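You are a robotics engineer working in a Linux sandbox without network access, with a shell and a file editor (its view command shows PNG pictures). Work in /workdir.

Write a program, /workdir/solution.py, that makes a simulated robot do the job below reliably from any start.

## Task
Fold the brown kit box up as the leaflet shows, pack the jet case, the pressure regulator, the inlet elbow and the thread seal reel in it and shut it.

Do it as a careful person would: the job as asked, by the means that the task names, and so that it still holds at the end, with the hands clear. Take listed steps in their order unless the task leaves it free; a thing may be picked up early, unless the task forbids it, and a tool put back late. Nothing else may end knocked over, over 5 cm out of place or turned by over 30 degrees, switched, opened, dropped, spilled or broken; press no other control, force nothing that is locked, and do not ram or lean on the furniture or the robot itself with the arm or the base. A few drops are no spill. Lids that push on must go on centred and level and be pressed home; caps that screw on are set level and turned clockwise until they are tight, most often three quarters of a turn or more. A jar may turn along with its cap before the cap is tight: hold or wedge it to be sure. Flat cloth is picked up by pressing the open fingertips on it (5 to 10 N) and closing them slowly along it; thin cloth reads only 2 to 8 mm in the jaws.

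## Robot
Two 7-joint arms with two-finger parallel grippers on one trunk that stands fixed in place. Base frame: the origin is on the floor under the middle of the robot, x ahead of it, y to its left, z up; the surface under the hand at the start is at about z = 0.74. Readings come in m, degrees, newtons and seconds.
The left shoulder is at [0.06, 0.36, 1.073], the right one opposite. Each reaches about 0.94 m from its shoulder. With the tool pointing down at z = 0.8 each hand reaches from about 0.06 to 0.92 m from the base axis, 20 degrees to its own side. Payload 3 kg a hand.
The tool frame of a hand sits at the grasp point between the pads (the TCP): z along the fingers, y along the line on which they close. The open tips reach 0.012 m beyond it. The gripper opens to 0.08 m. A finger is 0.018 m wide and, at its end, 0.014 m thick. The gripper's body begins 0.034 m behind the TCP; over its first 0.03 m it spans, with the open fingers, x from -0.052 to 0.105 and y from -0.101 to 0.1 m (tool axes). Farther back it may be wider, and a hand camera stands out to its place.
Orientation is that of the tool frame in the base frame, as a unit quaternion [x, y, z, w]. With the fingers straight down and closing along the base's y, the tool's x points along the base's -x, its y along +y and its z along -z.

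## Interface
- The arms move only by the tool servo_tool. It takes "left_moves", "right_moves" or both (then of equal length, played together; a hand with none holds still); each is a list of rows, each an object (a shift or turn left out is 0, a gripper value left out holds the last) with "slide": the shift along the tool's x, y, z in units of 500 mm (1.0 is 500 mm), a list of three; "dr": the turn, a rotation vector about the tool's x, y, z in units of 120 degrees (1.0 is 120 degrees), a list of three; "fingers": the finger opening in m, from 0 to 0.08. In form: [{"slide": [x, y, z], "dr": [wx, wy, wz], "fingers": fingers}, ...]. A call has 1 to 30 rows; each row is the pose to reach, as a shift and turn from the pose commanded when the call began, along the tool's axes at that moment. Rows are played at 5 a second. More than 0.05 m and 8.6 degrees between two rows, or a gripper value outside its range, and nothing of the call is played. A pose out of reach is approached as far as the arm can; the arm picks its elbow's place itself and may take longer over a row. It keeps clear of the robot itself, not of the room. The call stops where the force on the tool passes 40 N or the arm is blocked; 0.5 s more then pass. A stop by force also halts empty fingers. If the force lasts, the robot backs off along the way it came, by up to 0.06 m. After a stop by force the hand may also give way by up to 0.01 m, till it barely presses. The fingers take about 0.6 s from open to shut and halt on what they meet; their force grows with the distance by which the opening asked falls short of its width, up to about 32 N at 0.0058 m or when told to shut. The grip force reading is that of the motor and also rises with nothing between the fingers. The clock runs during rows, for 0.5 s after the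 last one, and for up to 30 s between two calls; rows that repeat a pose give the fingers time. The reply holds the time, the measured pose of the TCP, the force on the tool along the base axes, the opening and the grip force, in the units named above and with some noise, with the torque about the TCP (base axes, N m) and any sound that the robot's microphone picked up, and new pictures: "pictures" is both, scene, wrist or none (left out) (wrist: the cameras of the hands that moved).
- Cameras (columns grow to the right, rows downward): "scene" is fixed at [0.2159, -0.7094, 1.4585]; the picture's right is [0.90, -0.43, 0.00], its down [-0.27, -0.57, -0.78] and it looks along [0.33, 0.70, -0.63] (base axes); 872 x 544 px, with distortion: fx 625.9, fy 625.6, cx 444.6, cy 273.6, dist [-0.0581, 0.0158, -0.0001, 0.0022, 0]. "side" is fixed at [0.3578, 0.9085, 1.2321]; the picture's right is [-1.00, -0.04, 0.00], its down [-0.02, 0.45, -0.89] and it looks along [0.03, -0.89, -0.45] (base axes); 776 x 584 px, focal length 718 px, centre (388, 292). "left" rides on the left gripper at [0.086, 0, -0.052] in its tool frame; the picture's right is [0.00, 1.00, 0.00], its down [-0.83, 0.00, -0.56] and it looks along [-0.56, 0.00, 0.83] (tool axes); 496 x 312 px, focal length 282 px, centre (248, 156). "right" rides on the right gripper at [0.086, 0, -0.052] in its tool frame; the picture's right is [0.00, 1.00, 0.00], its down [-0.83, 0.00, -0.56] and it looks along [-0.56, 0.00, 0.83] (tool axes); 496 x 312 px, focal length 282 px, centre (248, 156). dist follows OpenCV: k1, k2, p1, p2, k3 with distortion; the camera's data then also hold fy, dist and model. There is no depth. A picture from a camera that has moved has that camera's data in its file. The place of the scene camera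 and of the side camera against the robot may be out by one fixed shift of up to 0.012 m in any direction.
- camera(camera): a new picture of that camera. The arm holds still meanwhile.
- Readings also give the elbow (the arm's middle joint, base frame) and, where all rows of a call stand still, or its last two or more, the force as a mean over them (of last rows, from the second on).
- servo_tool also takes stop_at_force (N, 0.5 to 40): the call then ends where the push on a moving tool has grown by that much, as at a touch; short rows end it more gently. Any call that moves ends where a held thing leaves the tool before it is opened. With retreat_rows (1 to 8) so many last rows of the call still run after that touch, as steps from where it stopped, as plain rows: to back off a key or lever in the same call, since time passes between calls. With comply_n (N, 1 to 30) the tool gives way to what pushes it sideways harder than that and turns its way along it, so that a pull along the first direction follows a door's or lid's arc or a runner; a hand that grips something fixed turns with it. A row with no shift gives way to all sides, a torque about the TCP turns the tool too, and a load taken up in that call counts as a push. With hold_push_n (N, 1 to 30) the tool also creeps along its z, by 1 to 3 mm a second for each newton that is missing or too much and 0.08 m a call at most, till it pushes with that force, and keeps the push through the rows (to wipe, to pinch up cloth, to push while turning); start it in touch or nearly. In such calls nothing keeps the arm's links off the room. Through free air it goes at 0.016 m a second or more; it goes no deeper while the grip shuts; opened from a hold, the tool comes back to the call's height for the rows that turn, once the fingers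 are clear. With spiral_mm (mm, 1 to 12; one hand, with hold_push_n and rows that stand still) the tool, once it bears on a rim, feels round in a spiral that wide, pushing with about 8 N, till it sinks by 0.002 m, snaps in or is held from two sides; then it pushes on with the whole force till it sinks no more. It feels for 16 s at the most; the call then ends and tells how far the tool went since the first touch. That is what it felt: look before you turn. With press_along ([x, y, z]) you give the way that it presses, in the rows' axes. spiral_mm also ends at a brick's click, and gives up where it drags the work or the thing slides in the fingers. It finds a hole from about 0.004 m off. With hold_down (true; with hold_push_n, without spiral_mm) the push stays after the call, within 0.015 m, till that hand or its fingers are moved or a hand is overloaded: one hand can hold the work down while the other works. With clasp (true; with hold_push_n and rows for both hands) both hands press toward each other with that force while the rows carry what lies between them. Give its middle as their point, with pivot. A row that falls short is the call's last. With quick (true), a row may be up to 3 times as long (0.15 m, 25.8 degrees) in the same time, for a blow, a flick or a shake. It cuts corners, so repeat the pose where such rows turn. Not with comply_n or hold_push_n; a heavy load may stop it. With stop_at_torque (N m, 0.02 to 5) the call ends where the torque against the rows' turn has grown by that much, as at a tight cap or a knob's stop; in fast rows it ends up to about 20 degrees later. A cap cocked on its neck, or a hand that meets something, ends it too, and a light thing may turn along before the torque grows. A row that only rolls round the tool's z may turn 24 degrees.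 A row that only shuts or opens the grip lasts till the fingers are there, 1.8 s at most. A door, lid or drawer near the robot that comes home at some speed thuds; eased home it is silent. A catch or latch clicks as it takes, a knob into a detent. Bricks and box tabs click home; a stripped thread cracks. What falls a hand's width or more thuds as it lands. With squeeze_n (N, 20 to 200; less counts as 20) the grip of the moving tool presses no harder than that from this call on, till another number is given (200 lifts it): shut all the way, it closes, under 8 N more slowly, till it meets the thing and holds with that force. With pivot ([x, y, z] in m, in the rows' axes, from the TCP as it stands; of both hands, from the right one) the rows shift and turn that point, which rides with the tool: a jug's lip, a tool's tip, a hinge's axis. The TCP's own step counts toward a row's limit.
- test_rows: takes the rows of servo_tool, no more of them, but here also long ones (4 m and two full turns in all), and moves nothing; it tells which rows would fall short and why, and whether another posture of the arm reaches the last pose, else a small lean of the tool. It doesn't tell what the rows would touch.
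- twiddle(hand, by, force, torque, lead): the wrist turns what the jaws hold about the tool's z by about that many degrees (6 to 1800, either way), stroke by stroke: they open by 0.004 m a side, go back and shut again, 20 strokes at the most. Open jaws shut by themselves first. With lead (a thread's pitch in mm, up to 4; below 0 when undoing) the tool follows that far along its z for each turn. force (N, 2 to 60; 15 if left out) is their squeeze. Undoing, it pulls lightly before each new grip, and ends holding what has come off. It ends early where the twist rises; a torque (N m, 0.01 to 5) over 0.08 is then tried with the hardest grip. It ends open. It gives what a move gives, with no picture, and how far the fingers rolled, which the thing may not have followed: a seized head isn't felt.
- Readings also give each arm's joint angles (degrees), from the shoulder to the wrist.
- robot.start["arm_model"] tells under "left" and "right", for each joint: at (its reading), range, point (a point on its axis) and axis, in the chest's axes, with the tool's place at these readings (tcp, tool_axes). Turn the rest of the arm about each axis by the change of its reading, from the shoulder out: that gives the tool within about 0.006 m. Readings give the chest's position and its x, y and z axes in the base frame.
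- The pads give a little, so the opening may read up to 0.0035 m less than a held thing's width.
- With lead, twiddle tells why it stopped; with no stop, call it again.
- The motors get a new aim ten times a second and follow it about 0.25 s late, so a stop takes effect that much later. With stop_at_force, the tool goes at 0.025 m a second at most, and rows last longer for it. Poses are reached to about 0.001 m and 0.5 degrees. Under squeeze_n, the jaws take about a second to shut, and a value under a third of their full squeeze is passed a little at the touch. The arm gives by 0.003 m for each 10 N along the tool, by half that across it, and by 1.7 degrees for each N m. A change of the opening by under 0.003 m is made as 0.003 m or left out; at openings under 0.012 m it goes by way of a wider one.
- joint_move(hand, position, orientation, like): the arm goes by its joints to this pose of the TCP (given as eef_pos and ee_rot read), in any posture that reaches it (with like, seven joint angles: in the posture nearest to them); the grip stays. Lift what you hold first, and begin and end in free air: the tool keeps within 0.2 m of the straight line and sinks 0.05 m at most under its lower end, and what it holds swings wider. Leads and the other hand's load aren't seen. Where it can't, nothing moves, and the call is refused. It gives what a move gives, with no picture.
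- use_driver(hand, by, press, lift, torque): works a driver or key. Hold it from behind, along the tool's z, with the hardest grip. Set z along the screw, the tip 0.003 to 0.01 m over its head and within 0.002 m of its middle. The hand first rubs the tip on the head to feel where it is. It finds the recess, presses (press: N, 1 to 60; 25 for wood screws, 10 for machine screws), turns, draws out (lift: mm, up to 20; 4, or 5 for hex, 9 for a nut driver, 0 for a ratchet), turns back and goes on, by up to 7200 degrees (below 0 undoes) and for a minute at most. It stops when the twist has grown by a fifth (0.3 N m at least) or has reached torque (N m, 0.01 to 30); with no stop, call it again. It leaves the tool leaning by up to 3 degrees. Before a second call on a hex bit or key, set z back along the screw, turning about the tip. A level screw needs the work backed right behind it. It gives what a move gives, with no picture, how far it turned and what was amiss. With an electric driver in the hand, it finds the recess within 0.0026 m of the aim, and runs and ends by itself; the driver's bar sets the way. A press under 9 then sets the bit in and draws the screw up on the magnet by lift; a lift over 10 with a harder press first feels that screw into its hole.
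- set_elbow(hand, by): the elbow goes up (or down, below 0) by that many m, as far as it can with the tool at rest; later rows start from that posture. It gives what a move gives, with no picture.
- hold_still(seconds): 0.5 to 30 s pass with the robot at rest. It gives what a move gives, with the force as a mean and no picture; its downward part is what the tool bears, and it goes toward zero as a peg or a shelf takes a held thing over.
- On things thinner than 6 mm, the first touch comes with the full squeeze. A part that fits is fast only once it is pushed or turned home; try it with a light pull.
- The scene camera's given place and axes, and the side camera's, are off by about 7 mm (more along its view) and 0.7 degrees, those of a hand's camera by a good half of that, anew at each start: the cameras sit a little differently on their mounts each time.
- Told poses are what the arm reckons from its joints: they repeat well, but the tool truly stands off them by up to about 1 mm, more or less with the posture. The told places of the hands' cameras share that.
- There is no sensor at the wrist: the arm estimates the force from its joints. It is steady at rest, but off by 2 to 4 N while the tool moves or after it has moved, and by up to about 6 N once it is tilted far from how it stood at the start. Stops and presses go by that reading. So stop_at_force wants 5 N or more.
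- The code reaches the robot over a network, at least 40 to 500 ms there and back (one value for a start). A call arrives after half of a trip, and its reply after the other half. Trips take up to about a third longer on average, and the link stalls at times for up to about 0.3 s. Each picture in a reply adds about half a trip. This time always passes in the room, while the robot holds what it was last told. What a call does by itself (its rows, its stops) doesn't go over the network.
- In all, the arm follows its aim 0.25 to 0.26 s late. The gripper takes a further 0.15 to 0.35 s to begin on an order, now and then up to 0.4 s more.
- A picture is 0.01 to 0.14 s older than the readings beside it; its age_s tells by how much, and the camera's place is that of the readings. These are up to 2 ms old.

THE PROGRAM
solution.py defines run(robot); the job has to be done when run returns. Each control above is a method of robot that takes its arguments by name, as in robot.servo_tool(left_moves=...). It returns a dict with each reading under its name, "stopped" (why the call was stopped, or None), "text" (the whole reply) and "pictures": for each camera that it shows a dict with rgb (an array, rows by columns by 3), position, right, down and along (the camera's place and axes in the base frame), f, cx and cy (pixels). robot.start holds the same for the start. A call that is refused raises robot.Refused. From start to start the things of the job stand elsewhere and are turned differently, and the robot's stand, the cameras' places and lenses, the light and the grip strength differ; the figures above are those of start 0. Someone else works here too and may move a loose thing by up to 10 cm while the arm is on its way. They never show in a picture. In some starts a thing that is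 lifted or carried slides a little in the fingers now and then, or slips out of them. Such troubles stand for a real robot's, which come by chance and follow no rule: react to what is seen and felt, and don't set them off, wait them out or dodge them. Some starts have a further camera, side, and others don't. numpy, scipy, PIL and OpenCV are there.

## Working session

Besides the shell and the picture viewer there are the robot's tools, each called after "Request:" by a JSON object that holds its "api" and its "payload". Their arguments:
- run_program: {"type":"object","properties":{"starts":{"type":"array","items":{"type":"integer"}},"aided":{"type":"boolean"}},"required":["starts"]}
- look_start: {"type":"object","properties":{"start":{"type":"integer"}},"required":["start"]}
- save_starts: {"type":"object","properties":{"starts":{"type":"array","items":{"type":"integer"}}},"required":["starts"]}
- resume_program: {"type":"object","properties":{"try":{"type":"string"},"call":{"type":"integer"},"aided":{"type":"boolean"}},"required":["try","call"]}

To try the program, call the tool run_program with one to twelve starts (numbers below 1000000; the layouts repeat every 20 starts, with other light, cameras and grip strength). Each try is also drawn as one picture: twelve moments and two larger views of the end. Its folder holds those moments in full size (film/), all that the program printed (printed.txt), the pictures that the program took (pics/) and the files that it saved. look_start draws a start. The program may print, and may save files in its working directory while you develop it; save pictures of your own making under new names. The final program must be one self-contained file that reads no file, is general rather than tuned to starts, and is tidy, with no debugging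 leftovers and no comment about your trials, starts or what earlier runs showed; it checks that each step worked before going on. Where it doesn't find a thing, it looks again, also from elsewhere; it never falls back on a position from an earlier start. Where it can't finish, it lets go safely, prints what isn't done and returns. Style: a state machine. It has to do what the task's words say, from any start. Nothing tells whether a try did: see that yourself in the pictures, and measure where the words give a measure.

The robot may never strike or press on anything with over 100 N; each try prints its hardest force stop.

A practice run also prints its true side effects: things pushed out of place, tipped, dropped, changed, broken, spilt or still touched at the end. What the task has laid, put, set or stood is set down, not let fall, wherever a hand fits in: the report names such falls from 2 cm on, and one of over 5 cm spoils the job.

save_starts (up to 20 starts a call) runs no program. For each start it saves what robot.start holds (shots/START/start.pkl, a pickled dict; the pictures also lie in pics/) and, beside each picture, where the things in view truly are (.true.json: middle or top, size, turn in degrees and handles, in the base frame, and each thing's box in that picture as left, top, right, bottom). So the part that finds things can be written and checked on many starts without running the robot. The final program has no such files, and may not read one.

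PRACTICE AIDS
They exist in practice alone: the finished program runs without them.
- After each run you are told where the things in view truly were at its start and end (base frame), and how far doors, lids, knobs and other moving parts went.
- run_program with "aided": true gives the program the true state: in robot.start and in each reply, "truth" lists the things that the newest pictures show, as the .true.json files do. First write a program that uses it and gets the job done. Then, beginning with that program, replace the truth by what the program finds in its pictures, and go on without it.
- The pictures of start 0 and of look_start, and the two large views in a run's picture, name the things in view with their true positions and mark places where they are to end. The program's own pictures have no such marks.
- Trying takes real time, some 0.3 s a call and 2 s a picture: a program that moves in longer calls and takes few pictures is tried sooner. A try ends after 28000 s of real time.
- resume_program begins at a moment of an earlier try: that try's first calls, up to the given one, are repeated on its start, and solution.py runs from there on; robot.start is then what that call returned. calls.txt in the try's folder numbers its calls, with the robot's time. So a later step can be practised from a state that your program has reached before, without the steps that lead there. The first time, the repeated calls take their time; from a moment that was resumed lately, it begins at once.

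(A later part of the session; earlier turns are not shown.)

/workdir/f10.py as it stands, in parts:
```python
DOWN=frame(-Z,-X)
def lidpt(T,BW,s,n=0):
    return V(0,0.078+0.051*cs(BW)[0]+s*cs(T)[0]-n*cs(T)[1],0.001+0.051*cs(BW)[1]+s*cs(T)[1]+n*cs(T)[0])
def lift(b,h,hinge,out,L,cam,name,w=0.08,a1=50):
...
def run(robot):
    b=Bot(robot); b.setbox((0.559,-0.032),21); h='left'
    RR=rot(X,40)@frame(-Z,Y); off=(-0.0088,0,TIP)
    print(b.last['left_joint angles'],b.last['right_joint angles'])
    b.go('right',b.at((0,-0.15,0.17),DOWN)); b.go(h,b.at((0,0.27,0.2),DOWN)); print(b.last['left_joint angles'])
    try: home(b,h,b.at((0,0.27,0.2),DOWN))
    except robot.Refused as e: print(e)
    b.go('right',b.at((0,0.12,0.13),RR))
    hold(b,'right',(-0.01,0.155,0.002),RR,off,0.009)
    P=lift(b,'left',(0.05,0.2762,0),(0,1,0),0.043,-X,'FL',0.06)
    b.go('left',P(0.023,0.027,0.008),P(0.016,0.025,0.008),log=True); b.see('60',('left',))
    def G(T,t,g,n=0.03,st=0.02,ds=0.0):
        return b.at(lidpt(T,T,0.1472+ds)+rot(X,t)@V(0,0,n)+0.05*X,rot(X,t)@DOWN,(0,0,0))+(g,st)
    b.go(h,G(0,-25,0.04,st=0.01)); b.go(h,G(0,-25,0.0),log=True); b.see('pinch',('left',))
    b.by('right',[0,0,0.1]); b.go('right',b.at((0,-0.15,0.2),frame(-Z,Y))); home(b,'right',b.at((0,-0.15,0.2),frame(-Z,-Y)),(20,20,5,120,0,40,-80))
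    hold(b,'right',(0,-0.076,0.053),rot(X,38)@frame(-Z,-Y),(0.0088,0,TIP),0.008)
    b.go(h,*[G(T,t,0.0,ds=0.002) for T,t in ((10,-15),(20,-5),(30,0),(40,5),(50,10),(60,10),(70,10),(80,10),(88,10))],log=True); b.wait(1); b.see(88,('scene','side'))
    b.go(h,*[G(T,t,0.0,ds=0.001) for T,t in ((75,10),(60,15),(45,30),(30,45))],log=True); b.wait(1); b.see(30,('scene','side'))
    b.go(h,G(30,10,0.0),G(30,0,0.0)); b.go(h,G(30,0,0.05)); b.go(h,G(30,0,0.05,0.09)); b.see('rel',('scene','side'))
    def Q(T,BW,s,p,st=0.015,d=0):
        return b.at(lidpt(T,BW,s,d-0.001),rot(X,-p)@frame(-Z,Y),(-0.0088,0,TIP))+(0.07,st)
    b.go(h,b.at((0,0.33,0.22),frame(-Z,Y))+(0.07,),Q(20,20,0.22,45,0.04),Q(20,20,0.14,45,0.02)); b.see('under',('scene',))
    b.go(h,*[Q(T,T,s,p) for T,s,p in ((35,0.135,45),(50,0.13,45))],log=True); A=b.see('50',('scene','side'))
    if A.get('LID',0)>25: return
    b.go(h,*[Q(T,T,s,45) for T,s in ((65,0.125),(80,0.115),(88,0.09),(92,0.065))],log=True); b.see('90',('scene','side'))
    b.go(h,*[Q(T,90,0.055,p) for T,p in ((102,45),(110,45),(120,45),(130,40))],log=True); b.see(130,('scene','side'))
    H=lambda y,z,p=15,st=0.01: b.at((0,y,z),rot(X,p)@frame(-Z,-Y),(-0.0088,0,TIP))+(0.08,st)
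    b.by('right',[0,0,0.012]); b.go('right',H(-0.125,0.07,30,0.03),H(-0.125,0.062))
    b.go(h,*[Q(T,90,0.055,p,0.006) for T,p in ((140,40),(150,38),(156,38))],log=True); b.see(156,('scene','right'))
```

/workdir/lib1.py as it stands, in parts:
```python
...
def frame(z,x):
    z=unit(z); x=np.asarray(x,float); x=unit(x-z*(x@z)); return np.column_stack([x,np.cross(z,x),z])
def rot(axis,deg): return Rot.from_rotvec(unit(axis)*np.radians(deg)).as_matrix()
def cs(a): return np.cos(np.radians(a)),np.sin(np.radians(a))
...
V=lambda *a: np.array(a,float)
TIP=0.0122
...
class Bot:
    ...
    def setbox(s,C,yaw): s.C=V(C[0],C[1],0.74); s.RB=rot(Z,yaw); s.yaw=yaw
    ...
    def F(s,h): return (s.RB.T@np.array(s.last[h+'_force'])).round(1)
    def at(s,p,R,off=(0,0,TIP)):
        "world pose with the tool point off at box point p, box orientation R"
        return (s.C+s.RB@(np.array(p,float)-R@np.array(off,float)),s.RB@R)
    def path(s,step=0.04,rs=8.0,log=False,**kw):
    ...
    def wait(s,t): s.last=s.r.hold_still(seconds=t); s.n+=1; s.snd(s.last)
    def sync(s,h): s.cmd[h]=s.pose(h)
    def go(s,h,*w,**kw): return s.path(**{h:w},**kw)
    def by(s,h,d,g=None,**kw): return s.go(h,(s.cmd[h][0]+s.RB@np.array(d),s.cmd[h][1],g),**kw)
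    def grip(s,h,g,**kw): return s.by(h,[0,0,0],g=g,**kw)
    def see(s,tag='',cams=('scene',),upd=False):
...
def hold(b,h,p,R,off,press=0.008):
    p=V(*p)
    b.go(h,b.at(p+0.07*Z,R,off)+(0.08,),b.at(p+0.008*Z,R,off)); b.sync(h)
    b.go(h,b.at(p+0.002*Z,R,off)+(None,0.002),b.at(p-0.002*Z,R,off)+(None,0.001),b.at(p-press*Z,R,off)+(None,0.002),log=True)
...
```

Request:
{"api": "resume_program", "payload": {"try": "025_start13", "call": 201, "aided": true}}

```text
start 13: the program ran to its end; ended at 364 s after 51 calls; force stops 0; side effects: none; picture: runs/037_start13/film.png
truly, at the start (base frame, m): brown kit box middle [0.565, -0.047, 0.741], turned 10.0 degrees; jet case middle [0.357, -0.238, 0.75], turned 70.0 degrees; brown kit box inside top [0.565, -0.045, 0.742], turned 10.0 degrees; pressure regulator middle [0.691, -0.398, 0.751], turned 170.0 degrees; inlet elbow middle [0.355, 0.31, 0.75], turned 160.0 degrees; thread seal reel middle [0.546, 0.339, 0.749], turned 58.0 degrees; brown kit box left front ear middle [0.463, -0.171, 0.741], turned to -0.0 degrees (shut 90.0, open 0.0); brown kit box right lid wing middle [0.639, 0.175, 0.741], turned to 0.0 degrees (shut 90.0, open 0.0); brown kit box lid flap middle [0.513, 0.246, 0.741], turned to 0.0 degrees (shut 90.0, open 0.0); brown kit box wall top middle [0.588, -0.176, 0.741], turned to -0.0 degrees (shut 90.0, open 0.0); brown kit box front wall middle [0.583, -0.149, 0.741], turned to -0.0 degrees (shut 90.0, open 0.0); brown kit box inner wall middle [0.593, -0.204, 0.741], turned to -0.0 degrees (shut 90.0, open 0.0); brown kit box left side middle [0.445, -0.068, 0.741], turned to 0.0 degrees (shut 90.0, open 0.0); brown kit box lid middle [0.53, 0.153, 0.741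], turned to 0.0 degrees (shut 90.0, open 0.0); brown kit box right back ear middle [0.666, 0.076, 0.741], turned to 0.0 degrees (shut 90.0, open 0.0); brown kit box back wall middle [0.547, 0.055, 0.741], turned to -0.0 degrees (shut 90.0, open 0.0)
truly, at the end (base frame, m): brown kit box middle [0.556, -0.047, 0.741], turned 17.0 degrees; jet case middle [0.357, -0.238, 0.75], turned 70.0 degrees; brown kit box inside top [0.555, -0.046, 0.743], turned 17.0 degrees; pressure regulator middle [0.691, -0.398, 0.751], turned 170.0 degrees; inlet elbow middle [0.355, 0.31, 0.75], turned 160.0 degrees; thread seal reel middle [0.546, 0.339, 0.749], turned 58.0 degrees; brown kit box wall top middle [0.578, -0.119, 0.792], turned to 87.7 degrees (shut 90.0, open 0.0); brown kit box front wall middle [0.579, -0.122, 0.767], turned to 89.4 degrees (shut 90.0, open 0.0); brown kit box right back ear middle [0.599, 0.048, 0.766], turned to 84.0 degrees (shut 90.0, open 0.0); brown kit box back wall middle [0.526, 0.052, 0.741], turned to -0.0 degrees (shut 90.0, open 0.0); brown kit box left back ear middle [0.468, 0.007, 0.766], turned to 85.0 degrees (shut 90.0, open 0.0); brown kit box right side middle [0.648, -0.019, 0.767], turned to 90.1 degrees (shut 90.0, open 0.0); brown kit box left side middle [0.464, -0.075, 0.767], turned to 90.1 degrees (shut 90.0, open 0.0); brown kit box lid middle [0.497, 0.147, 0.741], turned to 0.0 degrees (shut 90.0, open 0.0); brown kit box right lid wing middle [0.584, 0.177, 0.761], turned to 89.3 degrees (shut 90.0, open 0.0); brown kit box left lid wing middle [0.41, 0.124, 0.761], turned to 98.2 degrees (shut 90.0, open 0.0)
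truly, parts that move: brown kit box left front ear turns from 90 (shut) to 0 (open) degrees: -0 at the start, -0 to -0 on the way, -0 at the end; brown kit box right lid wing turns from 90 (shut) to 0 (open) degrees: 0 at the start, 0 to 89.4 on the way, 89.3 at the end; brown kit box lid flap turns from 90 (shut) to 0 (open) degrees: 0 at the start, 0 to 47.6 on the way, 16.7 at the end; brown kit box wall top turns from 90 (shut) to 0 (open) degrees: -0 at the start, -0 to 87.7 on the way, 87.7 at the end; brown kit box front wall turns from 90 (shut) to 0 (open) degrees: -0 at the start, -0 to 89.5 on the way, 89.4 at the end; brown kit box inner wall turns from 90 (shut) to 0 (open) degrees: -0 at the start, -0 to 91.5 on the way, 91.4 at the end; brown kit box left side turns from 90 (shut) to 0 (open) degrees: 0 at the start, 0 to 90.1 on the way, 90.1 at the end; brown kit box lid turns from 90 (shut) to 0 (open) degrees: 0 at the start, -0.4 to 0.1 on the way, 0 at the end
[121.1, 31.3, -103.6, 156.3, 47.8, 42.7, -3.1] [36.2, 25.4, 6.5, 110.1, -3.8, 44.6, 23.7]
[124.7, 36.4, -104.3, 146.7, 45.3, 53.6, 7.5]
 home [-7.4, -11.2, 27.2, 149.5, 8.0, 40.8, 34.0] None
  r err [-0.1  0.5  9.2] 0.2 F [-7.2 -2.  24.2] w 0.08
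  l err [ 0.2  0.2 -0.2] 0.1 F [ 1.4 -0.2 -1.6] w 0.0597
#9 s t307 ([0.56, -0.033, 0.741], 21.0, 0) IW=91 LBE=85 LS=90 LW=98 RBE=84 RS=90 RW=89
  l err [0.4 3.6 1.2] 0.7 F [ 1.8 11.   4.4] w 0.0612
#12 s t313 ([0.56, -0.033, 0.741], 21.0, 0) FL=45 IW=91 LBE=85 LS=90 LW=98 RBE=84 RS=90 RW=89
  l err [1.8 6.5 5.9] 1.6 F [ 1.2 21.3 15.9] w 0.0636
#14 60 t316 ([0.56, -0.035, 0.741], 20.0, 0) FL=48 IW=91 LBE=85 LS=90 LW=98 RBE=84 RS=90 RW=89
  l err [-0.3 -0.2 -1.1] 0.2 F [ 0.1  1.  -0.8] w 0.0
#17 pinch t318 ([0.556, -0.044, 0.741], 17.0, 0) FL=14 IW=91 LBE=85 LS=90 LW=98 RBE=84 RS=90 RW=89
 home [10.5, 14.4, 8.5, 118.4, -2.9, 47.3, -90.3] None
  r err [-0.1  0.5  3.2] 0.7 F [-1.1  1.2  9.1] w 0.08
  l err [-0.6 -0.4 -0.9] 0.2 F [ 1.5  0.2 -0.5] w 0.0
#26 88 t338 ([0.556, -0.043, 0.743], 17.0, 1) BW=-1 FW=90 IW=91 LBE=85 LS=90 RBE=84 RS=90 RW=89 WT=88
  l err [-0.6 -0.4 -0.5] 0.2 F [ 3.1 -2.   0.2] w 0.0
#30 30 t342 ([0.556, -0.044, 0.742], 17.0, 1) FL=17 FW=90 IW=91 LS=90 LW=98 RBE=84 RS=90 RW=89 WT=88
#35 rel t347 ([0.556, -0.044, 0.742], 17.0, 1) BW=-1 FL=17 FW=90 IW=91 LBE=85 LS=90 RBE=84 RS=90 RW=89 WT=88
#37 under t352 ([0.556, -0.046, 0.742], 17.0, 0) FL=17 FW=90 IW=91 LS=90 LW=98 RBE=84 RS=90 RW=89 WT=88
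  l err [-0.3 -0.  -0.4] 0.1 F [ 0.4 -0.7  0. ] w 0.0702
#40 50 t355 ([0.556, -0.046, 0.741], 17.0, 0) FL=17 FW=90 IW=91 LS=90 LW=98 RBE=84 RS=90 RW=89 WT=88
  l err [-0.1 -0.3 -0.8] 0.1 F [-1.2  0.3  1.3] w 0.0702
#43 90 t358 ([0.556, -0.047, 0.741], 17.0, 0) FW=89 IW=91 LBE=85 LS=90 LW=98 RBE=84 RS=90 WT=88
  l err [-0.8  0.  -1.1] 0.2 F [0.9 1.7 0.4] w 0.0702
#46 130 t360 ([0.556, -0.047, 0.741], 17.0, 0) FW=89 IW=91 LBE=85 LS=90 RBE=84 RS=90 RW=89 WT=88
  l err [-0.3 -0.1 -1.5] 0.3 F [0.3 0.3 0.2] w 0.0702
#51 156 t364 ([0.556, -0.047, 0.741], 17.0, 0) FW=89 IW=91 LBE=85 LS=90 LW=98 RBE=84 RS=90 RW=89 WT=88
```

```bash
cd /workdir
python3 - <<'EOF'
s=open('f10.py').read()
a=s.index("    P=lift(b"); i=s.index("    b.by('right',[0,0,0.1])")
s=s[:a]+'''    P=lift(b,'left',(0.05,0.2762,0),(0,1,0),0.043,-X,'FL',0.06,45)
    b.go(h,*[P(r*cs(a)[0],r*cs(a)[1],0.01) for a,r in ((50,0.039),(58,0.0395),(66,0.04),(75,0.04))],log=True); b.see('75',('left',))
    b.go(h,P(0.02,0.05,0.01),P(0.05,0.04,0.02),P(0.05,0.012,0.02)); b.see('let',('left',))
    b.go(h,*[P(0.043*cs(a)[0],0.043*cs(a)[1]-0.012+0.001,0.01) for a in (30,40,50,60,70,80,90)],log=True); b.see('hook',('left',))
    def G(T,t,g,n=0.03,st=0.02,ds=0.0):
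        return b.at(lidpt(T,T,0.1472+ds)+rot(X,t)@V(0,0,n)+0.05*X,rot(X,t)@DOWN,(0,0,0))+(g,st)
    b.go(h,P(0.001,0.02),G(0,0,0.03,st=0.02)); b.go(h,G(0,0,0.0),log=True); b.see('pinch',('left',))
    if b.last['left_gripper_width']<0.001: return
'''+s[i:]
s=s.replace("((10,-15),(20,-5),(30,0),","((10,5),(20,5),(30,5),")
open('f10.py','w').write(s)
EOF
cat lib1.py f10.py > solution.py
```

```text
(no output)
```

Request:
{"api": "resume_program", "payload": {"try": "025_start13", "call": 201, "aided": true}}

```text
start 13: the program ran to its end; ended at 368 s after 55 calls; force stops 0; side effects: kit box lid is still touched; picture: runs/038_start13/film.png
truly, at the start (base frame, m): brown kit box middle [0.565, -0.047, 0.741], turned 10.0 degrees; jet case middle [0.357, -0.238, 0.75], turned 70.0 degrees; brown kit box inside top [0.565, -0.045, 0.742], turned 10.0 degrees; pressure regulator middle [0.691, -0.398, 0.751], turned 170.0 degrees; inlet elbow middle [0.355, 0.31, 0.75], turned 160.0 degrees; thread seal reel middle [0.546, 0.339, 0.749], turned 58.0 degrees; brown kit box left front ear middle [0.463, -0.171, 0.741], turned to -0.0 degrees (shut 90.0, open 0.0); brown kit box right lid wing middle [0.639, 0.175, 0.741], turned to 0.0 degrees (shut 90.0, open 0.0); brown kit box lid flap middle [0.513, 0.246, 0.741], turned to 0.0 degrees (shut 90.0, open 0.0); brown kit box wall top middle [0.588, -0.176, 0.741], turned to -0.0 degrees (shut 90.0, open 0.0); brown kit box front wall middle [0.583, -0.149, 0.741], turned to -0.0 degrees (shut 90.0, open 0.0); brown kit box inner wall middle [0.593, -0.204, 0.741], turned to -0.0 degrees (shut 90.0, open 0.0); brown kit box left side middle [0.445, -0.068, 0.741], turned to 0.0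 degrees (shut 90.0, open 0.0); brown kit box lid middle [0.53, 0.153, 0.741], turned to 0.0 degrees (shut 90.0, open 0.0); brown kit box right back ear middle [0.666, 0.076, 0.741], turned to 0.0 degrees (shut 90.0, open 0.0); brown kit box back wall middle [0.547, 0.055, 0.741], turned to -0.0 degrees (shut 90.0, open 0.0)
truly, at the end (base frame, m): brown kit box middle [0.607, -0.143, 0.741], turned 21.0 degrees; jet case middle [0.357, -0.238, 0.75], turned 70.0 degrees; brown kit box inside top [0.607, -0.141, 0.742], turned 21.0 degrees; pressure regulator middle [0.691, -0.398, 0.751], turned 170.0 degrees; inlet elbow middle [0.355, 0.31, 0.75], turned 160.0 degrees; thread seal reel middle [0.546, 0.339, 0.749], turned 58.0 degrees; brown kit box lid middle [0.559, -0.017, 0.85], turned to 18.1 degrees (shut 90.0, open 0.0); brown kit box wall top middle [0.634, -0.213, 0.792], turned to 87.8 degrees (shut 90.0, open 0.0); brown kit box front wall middle [0.635, -0.216, 0.767], turned to 89.4 degrees (shut 90.0, open 0.0); brown kit box back wall middle [0.573, -0.055, 0.761], turned to 51.7 degrees (shut 90.0, open 0.0); brown kit box left side middle [0.517, -0.177, 0.767], turned to 89.8 degrees (shut 90.0, open 0.0); brown kit box left lid wing middle [0.481, -0.065, 0.86], turned to 98.1 degrees (shut 90.0, open 0.0); brown kit box right side middle [0.697, -0.108, 0.767], turned to 89.4 degrees (shut 90.0, open 0.0); brown kit box right lid wing middle [0.651, 0.0, 0.86], turned to 89.3 degrees (shut 90.0, open 0.0); brown kit box left back ear middle [0.516, -0.096, 0.766], turned to 87.4 degrees (shut 90.0, open 0.0); brown kit box lid flap middle [0.554, -0.004, 0.937], turned to 55.4 degrees (shut 90.0, open 0.0)
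truly, parts that move: brown kit box left front ear turns from 90 (shut) to 0 (open) degrees: -0 at the start, -0 to -0 on the way, -0 at the end; brown kit box right lid wing turns from 90 (shut) to 0 (open) degrees: 0 at the start, 0 to 89.4 on the way, 89.3 at the end; brown kit box lid flap turns from 90 (shut) to 0 (open) degrees: 0 at the start, 0 to 104 on the way, 55.4 at the end; brown kit box wall top turns from 90 (shut) to 0 (open) degrees: -0 at the start, -0 to 87.9 on the way, 87.8 at the end; brown kit box front wall turns from 90 (shut) to 0 (open) degrees: -0 at the start, -0 to 90.5 on the way, 89.4 at the end; brown kit box inner wall turns from 90 (shut) to 0 (open) degrees: -0 at the start, -0 to 91.4 on the way, 91.3 at the end; brown kit box left side turns from 90 (shut) to 0 (open) degrees: 0 at the start, 0 to 90.1 on the way, 89.8 at the end; brown kit box lid turns from 90 (shut) to 0 (open) degrees: 0 at the start, 0 to 39.4 on the way, 18.1 at the end
[121.1, 31.3, -103.6, 156.3, 47.8, 42.7, -3.1] [36.2, 25.4, 6.5, 110.1, -3.8, 44.6, 23.7]
[124.7, 36.4, -104.3, 146.7, 45.3, 53.6, 7.5]
 home [-7.4, -11.2, 27.2, 149.5, 8.0, 40.8, 34.0] None
  r err [-0.1  0.5  9.2] 0.2 F [-7.2 -2.  24.2] w 0.08
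  l err [-0.  -0.3 -0. ] 0.1 F [ 1.2 -1.4 -1.1] w 0.0597
#9 s t307 ([0.56, -0.033, 0.741], 21.0, 0) IW=91 LBE=85 LS=90 LW=98 RBE=84 RS=90 RW=89
  l err [0.3 3.9 0.8] 0.5 F [1.6 7.8 2.5] w 0.0612
#12 s t313 ([0.56, -0.033, 0.741], 20.0, 0) FL=40 IW=91 LBE=85 LS=90 LW=98 RBE=84 RS=90 RW=89
  l err [0.3 0.9 2.5] 0.6 F [2.3 5.1 7.1] w 0.0605
#14 75 t314 ([0.56, -0.033, 0.741], 20.0, 0) FL=73 IW=91 LBE=85 LS=90 LW=98 RBE=84 RS=90 RW=89
#16 let t316 ([0.56, -0.033, 0.741], 20.0, 0) FL=34 IW=91 LBE=85 LS=90 LW=98 RBE=84 RS=90 RW=89
  l err [-0.6  0.7 -0.1] 0.2 F [2.7 2.9 0.9] w 0.0601
#18 hook t319 ([0.56, -0.033, 0.741], 21.0, 0) FL=88 IW=91 LBE=85 LS=90 LW=98 RBE=84 RS=90 RW=89
  l err [-1.3 -0.4 -0.2] 0.3 F [-1.1 -2.6  3. ] w 0.0023
#21 pinch t322 ([0.56, -0.032, 0.741], 21.0, 0) FL=89 IW=91 LBE=85 LS=90 LW=98 RBE=84 RS=90 RW=89
 home [10.4, 14.4, 8.6, 118.5, -2.7, 47.3, -90.7] None
  r err [ 0.  -0.3  8. ] 0.2 F [-6.6 -0.2 22.7] w 0.08
  l err [-0.1  0.3 -0.7] 0.4 F [6.1 0.1 1. ] w 0.0023
#30 88 t341 ([0.564, -0.031, 0.743], 22.0, 1) BW=78 FL=9 FW=90 IW=91 LID=12 LS=90 LW=98 RS=90 RW=89 WT=88
  l err [-0.2  0.2 -0.1] 0.3 F [ 3.7 -2.2 -1. ] w 0.0023
#34 30 t345 ([0.564, -0.031, 0.742], 21.0, 0) FL=104 FW=90 IW=91 LBE=85 LID=3 LS=90 LW=98 RS=90 RW=89 WT=88
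#39 rel t350 ([0.564, -0.031, 0.741], 21.0, 0) FL=56 FW=90 IW=91 LBE=85 LID=2 LS=90 RBE=84 RS=90 RW=89 WT=88
#41 under t355 ([0.565, -0.031, 0.742], 21.0, 1) FL=56 FW=89 IW=91 LBE=85 LID=2 LS=90 LW=98 RS=90 RW=89 WT=88
  l err [-0.7  0.1 -0.8] 0.2 F [ 0.7  0.6 -0.7] w 0.0698
#44 50 t358 ([0.565, -0.031, 0.743], 21.0, 1) BW=46 FL=56 FW=90 IW=91 LID=3 LS=90 LW=98 RS=89 RW=89 WT=88
  l err [-0.9  0.2 -0.7] 0.2 F [-0.2 -0.   0.5] w 0.0698
#47 90 t361 ([0.565, -0.031, 0.743], 21.0, 2) BW=86 FL=56 FW=90 IW=91 LBE=89 LID=8 LW=98 RBE=89 RW=89 WT=88
  l err [-0.2  0.4 -0.6] 0.2 F [0.9 0.9 0.2] w 0.0698
#50 130 t363 ([0.565, -0.031, 0.746], 21.0, 3) BW=90 FL=56 FW=90 IW=91 LBE=90 LID=39 LW=98 RBE=90 RW=89 WT=88
  l err [-0.5 -1.1 -1.4] 0.2 F [0.6 1.  0.3] w 0.0698
#55 156 t367 ([0.607, -0.143, 0.741], 21.0, 0) BW=52 FL=55 FW=89 IW=91 LBE=87 LID=18 LS=90 LW=98 RS=89 RW=89 WT=88
```

```bash
cd /workdir && python3 - <<'EOF'
import json
d=json.load(open('shots/13/pics/000_scene.true.json'))
for t in d['things']:
    if 'kit box ' not in t['name'] or 'inside' in t['name']: print(t)
import cv2,numpy as np,glob
tiles=[]
for s in range(20):
    for f in glob.glob(f'shots/{s}/pics/*.true.json'):
        if 'left' in f or 'right' in f:
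            im=cv2.imread(f.replace('.true.json','.png'))
            for t in json.load(open(f))['things']:
                if t['name'] in('jet case','pressure regulator','inlet elbow','thread seal reel'):
                    l,tp,r,bt=t['box']; cx,cy=(l+r)//2,(tp+bt)//2
                    if 40<cx<456 and 40<cy<272: tiles.append((t['name'],cv2.resize(im[cy-40:cy+40,cx-40:cx+40],None,fx=2,fy=2,interpolation=cv2.INTER_CUBIC)))
tiles.sort(key=lambda t:t[0]); print(len(tiles))
T=[t[1] for t in tiles][:40]
while len(T)%8: T.append(T[0]*0)
cv2.imwrite('tmp/a.png',np.vstack([np.hstack(T[i:i+8]) for i in range(0,len(T),8)]))
EOF
sed -n 236,242p runs/038_start13/calls.txt
```

```text
{'name': 'brown kit box', 'centre': [0.565, -0.047, 0.741], 'size': [0.192, 0.156, 0.002], 'yaw': 10.0, 'tilt': 0, 'foot_top_z': [0.74, 0.742], 'box': [408, 275, 536, 390]}
{'name': 'jet case', 'centre': [0.357, -0.238, 0.75], 'size': [0.06, 0.036, 0.02], 'yaw': 70.0, 'tilt': 0, 'foot_top_z': [0.74, 0.76], 'box': [319, 276, 351, 300]}
{'name': 'brown kit box inside', 'top': [0.565, -0.045, 0.742], 'size': [0.166, 0.121], 'yaw': 10.0}
{'name': 'pressure regulator', 'centre': [0.691, -0.398, 0.751], 'size': [0.066, 0.04, 0.022], 'yaw': 170.0, 'tilt': 0, 'foot_top_z': [0.74, 0.762], 'box': [308, 457, 339, 502]}
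{'name': 'inlet elbow', 'centre': [0.355, 0.31, 0.75], 'size': [0.042, 0.042, 0.021], 'yaw': 160.0, 'tilt': 0, 'foot_top_z': [0.74, 0.761], 'box': [549, 178, 569, 198]}
{'name': 'thread seal reel', 'centre': [0.546, 0.339, 0.749], 'size': [0.052, 0.049, 0.018], 'yaw': 58.0, 'tilt': 0, 'foot_top_z': [0.74, 0.758], 'box': [608, 230, 635, 254]}
236 347.6 s servo_tool
237 349.0 s servo_tool
238 350.2 s servo_tool
239 350.2 s camera
240 350.3 s camera
241 355.4 s servo_tool
242 355.4 s cameraTraceback (most recent call last):
  File "<stdin>", line 13, in <module>
KeyError: 'box'
```

View /workdir/tmp/a.png

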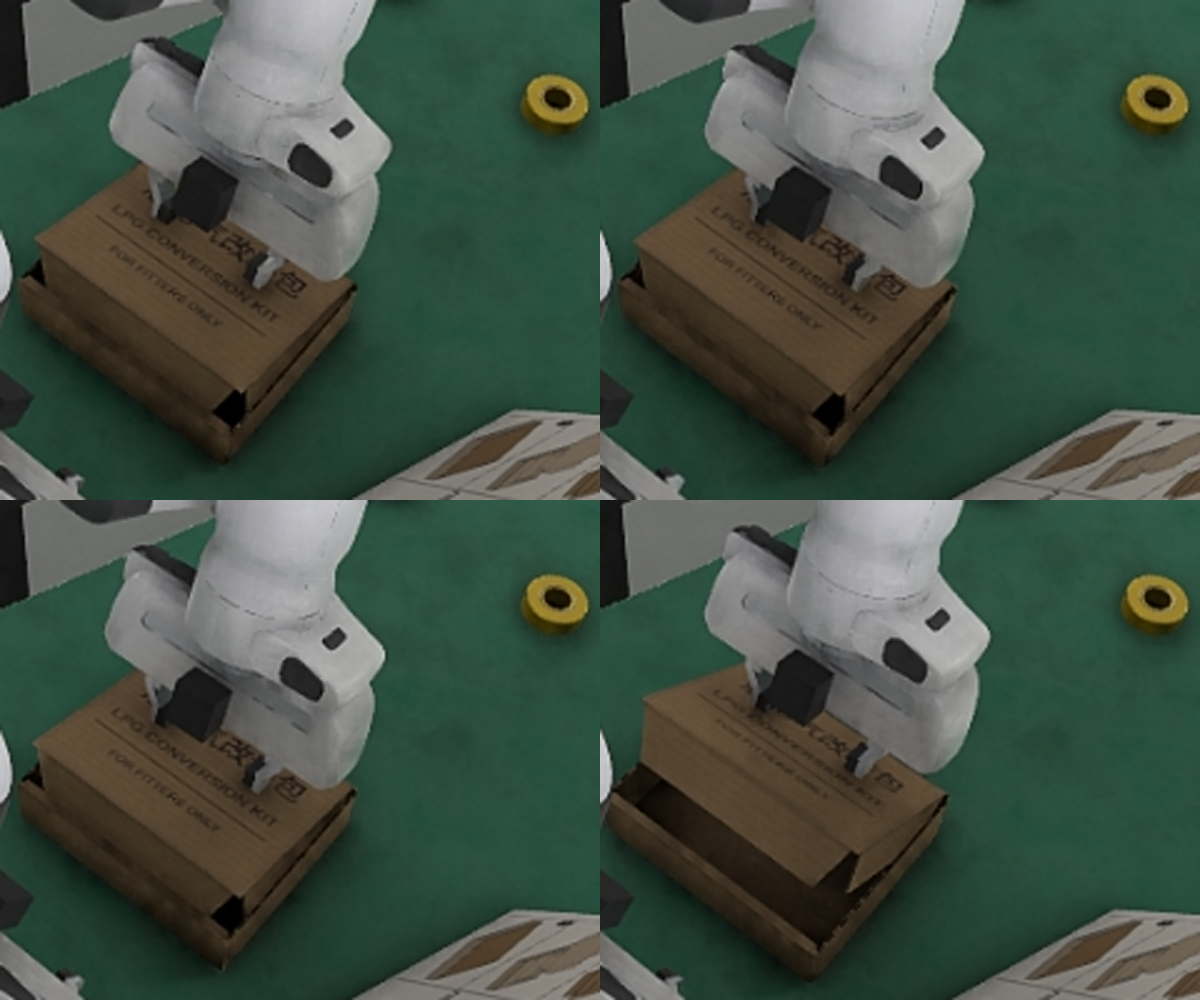

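```bash
cd /workdir && cat > f11.py <<'EOF'
DOWN=frame(-Z,-X)
def lidpt(T,BW,s,n=0):
    return V(0,0.078+0.051*cs(BW)[0]+s*cs(T)[0]-n*cs(T)[1],0.001+0.051*cs(BW)[1]+s*cs(T)[1]+n*cs(T)[0])
def run(robot):
    b=Bot(robot); b.setbox((0.564,-0.031),21)
    b.by('right',[0,0,0.1]); b.go('right',b.at((0,-0.25,0.2),frame(-Z,-Y))); b.go('left',b.at((0,0.35,0.22),DOWN))
    W=lambda x,y,z,yaw,g=None,st=0.04: (V(x,y,0.74+z+TIP),rot(Z,yaw)@DOWN,g,st)
    for h,c,yaw,w,slot in (('right',(0.357,-0.238),70,0.036,(-0.042,-0.028)),('right',(0.691,-0.398),-10,0.04,(0.04,-0.028)),('left',(0.355,0.31),-20,0.042,(-0.04,0.028)),('left',(0.546,0.339),20,0.05,(0.035,0.026))):
        b.go(h,W(*c,0.16,yaw,0.07)); b.go(h,W(*c,0.08,yaw)); b.see('item',(h,))
        b.go(h,W(*c,0.008,yaw)); b.grip(h,0.0,log=True); b.go(h,W(*c,0.2,yaw)); b.wait(1); print(b.F(h))
        b.go(h,b.at((*slot,0.2),DOWN),b.at((*slot,0.03),DOWN),b.at((*slot,0.0115),DOWN)+(None,0.006),log=True); b.grip(h,w+0.008); b.by(h,[0,0,0.12]); b.see('placed',(h,))
        if slot[0]>0: b.go(h,b.at((0,-0.25 if h=='right' else 0.2,0.22),DOWN))
    h='left'; b.see('packed',('scene',),upd=True)
    b.go('right',b.at((0,-0.15,0.2),frame(-Z,-Y)))
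    hold(b,'right',(0,-0.076,0.053),rot(X,38)@frame(-Z,-Y),(0.0088,0,TIP),0.008)
    def Q(T,BW,s,p,st=0.015,d=0):
        return b.at(lidpt(T,BW,s,d-0.001),rot(X,-p)@frame(-Z,Y),(-0.0088,0,TIP))+(0.07,st)
    b.go(h,b.at((0,0.33,0.22),frame(-Z,Y))+(0.07,),Q(20,20,0.22,45,0.04),Q(20,20,0.14,45,0.02)); b.see('under',('scene',))
    b.go(h,*[Q(T,T,s,p) for T,s,p in ((35,0.135,45),(50,0.13,45))],log=True); A=b.see('50',('scene','side'))
    if A.get('LID',0)>25: return
    b.go(h,*[Q(T,T,s,45) for T,s in ((65,0.125),(80,0.115),(88,0.09),(92,0.075))],log=True); b.see('90',('scene','side'))
    b.go(h,*[Q(T,90,0.07,p) for T,p in ((102,45),(110,45),(120,45),(134,40))],log=True); b.see(134,('scene','side'))
EOF
cat lib1.py f11.py > solution.py
```

```text
(no output)
```

Request:
{"api": "resume_program", "payload": {"try": "038_start13", "call": 240, "aided": true}}

```text
start 13: the program ran to its end; ended at 446 s after 64 calls; force stops 0; side effects: kit box roll is still touched; kit box lid is still touched; picture: runs/039_start13/film.png
truly, at the start (base frame, m): brown kit box middle [0.565, -0.047, 0.741], turned 10.0 degrees; jet case middle [0.357, -0.238, 0.75], turned 70.0 degrees; brown kit box inside top [0.565, -0.045, 0.742], turned 10.0 degrees; pressure regulator middle [0.691, -0.398, 0.751], turned 170.0 degrees; inlet elbow middle [0.355, 0.31, 0.75], turned 160.0 degrees; thread seal reel middle [0.546, 0.339, 0.749], turned 58.0 degrees; brown kit box left front ear middle [0.463, -0.171, 0.741], turned to -0.0 degrees (shut 90.0, open 0.0); brown kit box right lid wing middle [0.639, 0.175, 0.741], turned to 0.0 degrees (shut 90.0, open 0.0); brown kit box lid flap middle [0.513, 0.246, 0.741], turned to 0.0 degrees (shut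 90.0, open 0.0); brown kit box wall top middle [0.588, -0.176, 0.741], turned to -0.0 degrees (shut 90.0, open 0.0); brown kit box front wall middle [0.583, -0.149, 0.741], turned to -0.0 degrees (shut 90.0, open 0.0); brown kit box inner wall middle [0.593, -0.204, 0.741], turned to -0.0 degrees (shut 90.0, open 0.0); brown kit box left side middle [0.445, -0.068, 0.741], turned to 0.0 degrees (shut 90.0, open 0.0); brown kit box lid middle [0.53, 0.153, 0.741], turned to 0.0 degrees (shut 90.0, open 0.0); brown kit box right back ear middle [0.666, 0.076, 0.741], turned to 0.0 degrees (shut 90.0, open 0.0); brown kit box back wall middle [0.547, 0.055, 0.741], turned to -0.0 degrees (shut 90.0, open 0.0)
truly, at the end (base frame, m): brown kit box middle [0.563, -0.032, 0.741], turned 20.0 degrees; jet case middle [0.534, -0.079, 0.753], turned 19.0 degrees; brown kit box inside top [0.563, -0.031, 0.743], turned 20.0 degrees; pressure regulator middle [0.617, -0.052, 0.754], turned -162.0 degrees; inlet elbow middle [0.515, -0.016, 0.753], turned -158.0 degrees; thread seal reel middle [0.591, 0.004, 0.752], turned 58.0 degrees; brown kit box wall top middle [0.589, -0.103, 0.792], turned to 87.8 degrees (shut 90.0, open 0.0); brown kit box lid middle [0.554, -0.007, 0.845], turned to 43.2 degrees (shut 90.0, open 0.0); brown kit box inner wall middle [0.588, -0.1, 0.767], turned to 91.4 degrees (shut 90.0, open 0.0); brown kit box front wall middle [0.59, -0.106, 0.767], turned to 89.4 degrees (shut 90.0, open 0.0); brown kit box back wall middle [0.537, 0.041, 0.767], turned to 90.5 degrees (shut 90.0, open 0.0); brown kit box lid flap middle [0.578, -0.075, 0.895], turned to 55.4 degrees (shut 90.0, open 0.0); brown kit box left lid wing middle [0.475, -0.053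, 0.834], turned to 98.2 degrees (shut 90.0, open 0.0); brown kit box right lid wing middle [0.647, 0.009, 0.834], turned to 89.3 degrees (shut 90.0, open 0.0); brown kit box left back ear middle [0.473, 0.015, 0.767], turned to 90.1 degrees (shut 90.0, open 0.0); brown kit box right back ear middle [0.602, 0.062, 0.767], turned to 90.0 degrees (shut 90.0, open 0.0)
truly, parts that move: brown kit box left front ear turns from 90 (shut) to 0 (open) degrees: -0 at the start, -0 to 89.6 on the way, 89.6 at the end; brown kit box right lid wing turns from 90 (shut) to 0 (open) degrees: 0 at the start, 0 to 89.4 on the way, 89.3 at the end; brown kit box lid flap turns from 90 (shut) to 0 (open) degrees: 0 at the start, 0 to 104 on the way, 55.4 at the end; brown kit box wall top turns from 90 (shut) to 0 (open) degrees: -0 at the start, -0 to 87.8 on the way, 87.8 at the end; brown kit box front wall turns from 90 (shut) to 0 (open) degrees: -0 at the start, -0 to 90.1 on the way, 89.4 at the end; brown kit box inner wall turns from 90 (shut) to 0 (open) degrees: -0 at the start, -0 to 91.4 on the way, 91.4 at the end; brown kit box left side turns from 90 (shut) to 0 (open) degrees: 0 at the start, 0 to 90.1 on the way, 89.6 at the end; brown kit box lid turns from 90 (shut) to 0 (open) degrees: 0 at the start, 0 to 43.2 on the way, 43.2 at the end
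#6 item t358 ([0.564, -0.031, 0.741], 21.0, 0) BW=28 FL=56 FW=89 LBE=85 LID=1 LS=90 LW=98 RBE=84 RW=89 WT=88
  r err [-1.2  2.  -6.5] 0.4 F [ 0.2 -0.7  1.9] w 0.0355
[-1.3  0.4  0.6]
  r err [-0.4  0.5 -4.9] 1.0 F [-3.  -1.9  7. ] w 0.0355
#14 placed t371 ([0.565, -0.035, 0.741], 22.0, 0) BW=28 FL=56 FW=89 IW=91 LBE=85 LS=90 LW=98 RBE=84 RS=90 WT=88
#17 item t375 ([0.565, -0.035, 0.741], 22.0, 0) BW=28 FL=56 FW=89 LBE=85 LID=1 LW=98 RBE=84 RW=89 WT=88
  r err [-4.   0.  -7.4] 0.6 F [ 0.7 -0.3  3.3] w 0.0398
[-0.7 -0.2  0.5]
  r err [-0.3  0.6 -4.8] 0.6 F [-2.   0.2  8.1] w 0.0398
#25 placed t388 ([0.567, -0.037, 0.741], 21.0, 0) BW=28 FL=56 FW=89 IW=91 LBE=85 LS=90 RBE=84 RS=90 RW=89 WT=88
#29 item t394 ([0.567, -0.037, 0.741], 21.0, 0) BW=28 FL=56 FW=89 IW=91 LID=1 LS=90 LW=98 RW=89 WT=88
  l err [0.2 0.  0.7] 0.3 F [ 1.  -1.5 -0.9] w 0.0421
[ 0.9  0.5 -2.5]
  l err [-0.1  0.   0.4] 0.3 F [-0.3 -1.2 -0.1] w 0.0421
#37 placed t407 ([0.562, -0.032, 0.741], 20.0, 0) BW=26 FW=89 IW=91 LBE=84 LFE=90 LS=90 LW=98 RBE=84 RS=90 WT=88
#40 item t411 ([0.562, -0.032, 0.741], 20.0, 0) BW=26 FL=56 FW=89 IW=91 LID=1 LW=98 RBE=84 RW=89 WT=88
  l err [-0.3  0.1 -0.2] 0.4 F [1.3 0.5 0.2] w 0.0491
[ 0.7 -0.6 -0.3]
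  l err [ 1.1 -1.7 11.3] 1.8 F [-3.8  6.3 23.6] w 0.0491
#48 placed t424 ([0.562, -0.032, 0.741], 20.0, 0) BW=26 FW=89 IW=91 LBE=85 LID=1 LS=90 RBE=84 RS=90 RW=89 WT=88
#50 packed t426 ([0.562, -0.032, 0.741], 20.0, 0) BW=26 FL=56 FW=89 IW=91 LBE=85 LID=1 LW=98 RBE=84 RW=89 WT=88
  r err [-0.  -0.   8.1] 0.3 F [-5.6 -0.5 24.5] w 0.0796
#55 under t438 ([0.563, -0.032, 0.741], 20.0, 0) FL=56 FW=89 IW=91 LBE=84 LID=1 LS=90 LW=98 RS=90 RW=89 WT=88
  l err [ 0.1 -0.4  0.2] 0.5 F [-0.5 -0.4  0.1] w 0.0702
#58 50 t440 ([0.563, -0.032, 0.741], 20.0, 0) BW=48 FL=55 FW=89 IW=91 LID=4 LS=90 LW=98 RS=89 RW=89 WT=88
  l err [-0.2  0.6  0. ] 0.2 F [-1.   1.1 -0.5] w 0.0702
#61 90 t444 ([0.563, -0.032, 0.741], 20.0, 0) BW=87 FL=55 FW=89 IW=91 LBE=89 LID=8 LW=98 RBE=89 RW=89 WT=88
  l err [ 0.4  0.7 -0.4] 0.3 F [-1.7  2.1  1.7] w 0.0698
#64 134 t445 ([0.563, -0.032, 0.741], 20.0, 0) BW=90 FL=55 FW=89 IW=91 LBE=90 LID=43 LW=98 RBE=90 RW=89 WT=88
```

```bash
cd /workdir && ls runs/039_start13/pics | grep -E "(left|right).png" | tail -8 && python3 - <<'EOF'
import cv2,glob,numpy as np
fs=sorted(f for f in glob.glob('runs/039_start13/pics/*.png') if 'left' in f or 'right' in f)[-8:]
ims=[cv2.imread(f) for f in fs]
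cv2.imwrite('tmp/a.png',np.vstack([np.hstack(ims[i:i+2]) for i in range(0,8,2)]))
EOF
```

```text
291_right.png
299_right.png
303_right.png
311_right.png
316_left.png
324_left.png
327_left.png
336_left.png
```

View /workdir/tmp/a.png

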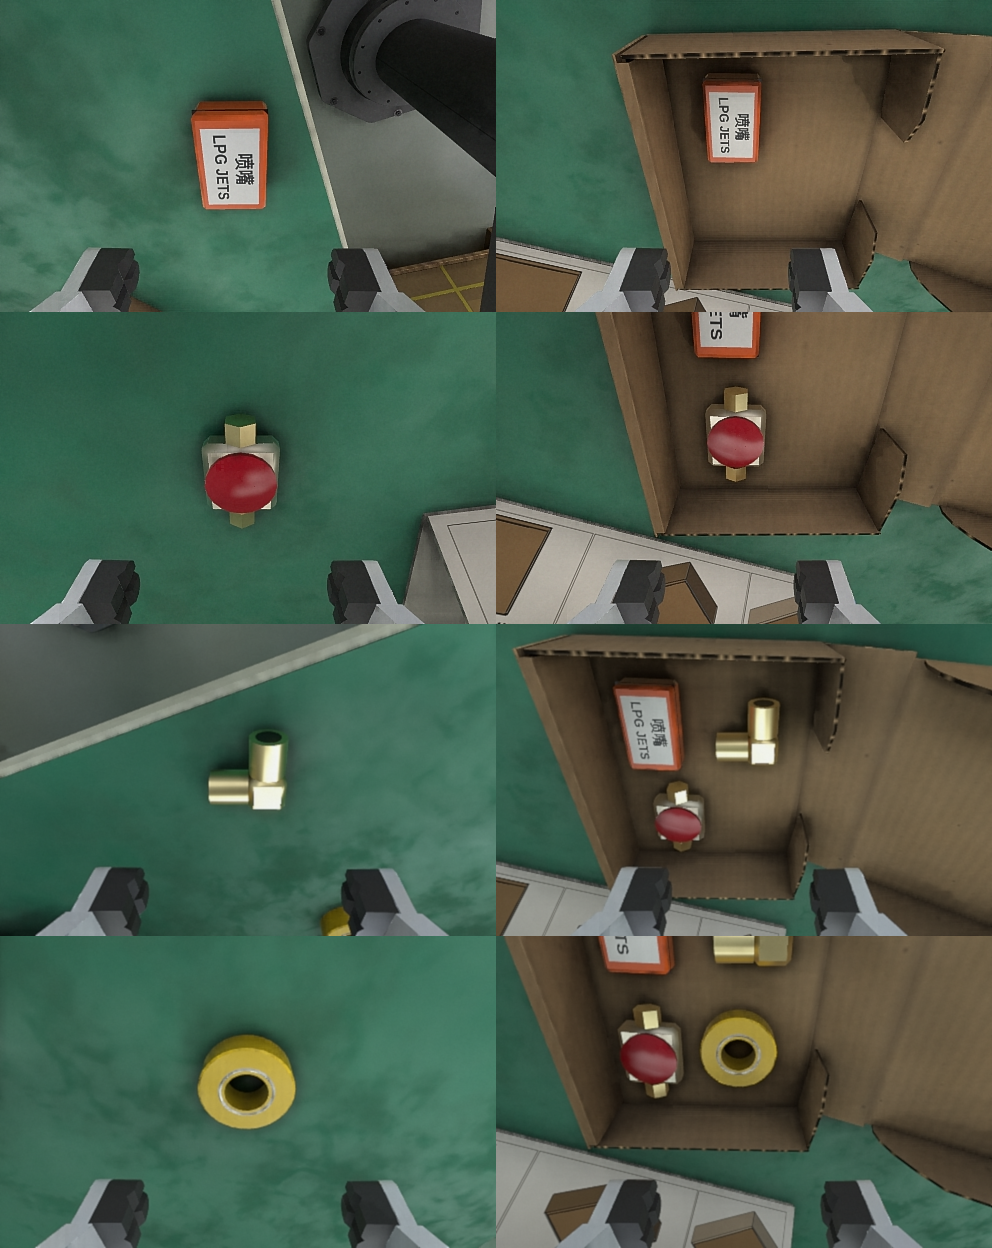

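```bash
cd /workdir
cat > f12.py <<'EOF'
DOWN=frame(-Z,-X)
def lidpt(T,BW,s,n=0):
    return V(0,0.078+0.051*cs(BW)[0]+s*cs(T)[0]-n*cs(T)[1],0.001+0.051*cs(BW)[1]+s*cs(T)[1]+n*cs(T)[0])
def run(robot):
    b=Bot(robot); b.setbox((0.563,-0.032),20); h='left'
    def Q(T,BW,s,p,st=0.015,d=0):
        return b.at(lidpt(T,BW,s,d-0.001),rot(X,-p)@frame(-Z,Y),(-0.0088,0,TIP))+(0.07,st)
    H=lambda y,z,p=15,st=0.01: b.at((0,y,z),rot(X,p)@frame(-Z,-Y),(-0.0088,0,TIP))+(0.08,st)
    b.by('right',[0,0,0.014]); b.go('right',H(-0.125,0.08,30,0.03),H(-0.125,0.08)); b.sync('right'); b.see('free',('scene',))
    b.go(h,*[Q(T,90,0.07,p,0.006) for T,p in ((140,40),(150,38),(157,38))],log=True); b.see(157,('scene','right'),upd=True)
    b.go('right',H(-0.10,0.075),H(-0.091,0.073),H(-0.087,0.068),H(-0.082,0.064),log=True); b.see('t1',('scene','right'))
    b.go('right',H(-0.076,0.0615),H(-0.069,0.061),H(-0.063,0.061),log=True); b.see('t2',('scene','right'))
    b.path(left=[Q(163,90,0.07,38,0.003),Q(167,90,0.07,38,0.003)],right=[H(-0.065,0.061),H(-0.069,0.061)],log=True); b.see(167,('scene','right'))
    b.go('right',H(-0.1,0.075),H(-0.2,0.12,15,0.04)); b.see('away',('scene',))
    b.go(h,Q(172,90,0.07,25,0.004),Q(180,90,0.07,15,0.004),log=True); b.see('press',('scene','side'))
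    b.by(h,[0,0,0.008],step=0.002); b.see('up',('scene',))
    b.by(h,[0,0,0.02],step=0.004); b.see('up',('scene',))
    b.by(h,[0,0.1,0.12],step=0.02); b.see('end',('scene','side')); b.wait(15); b.see('end',('scene','side'))
EOF
cat lib1.py f12.py > solution.py
```

```text
(no output)
```

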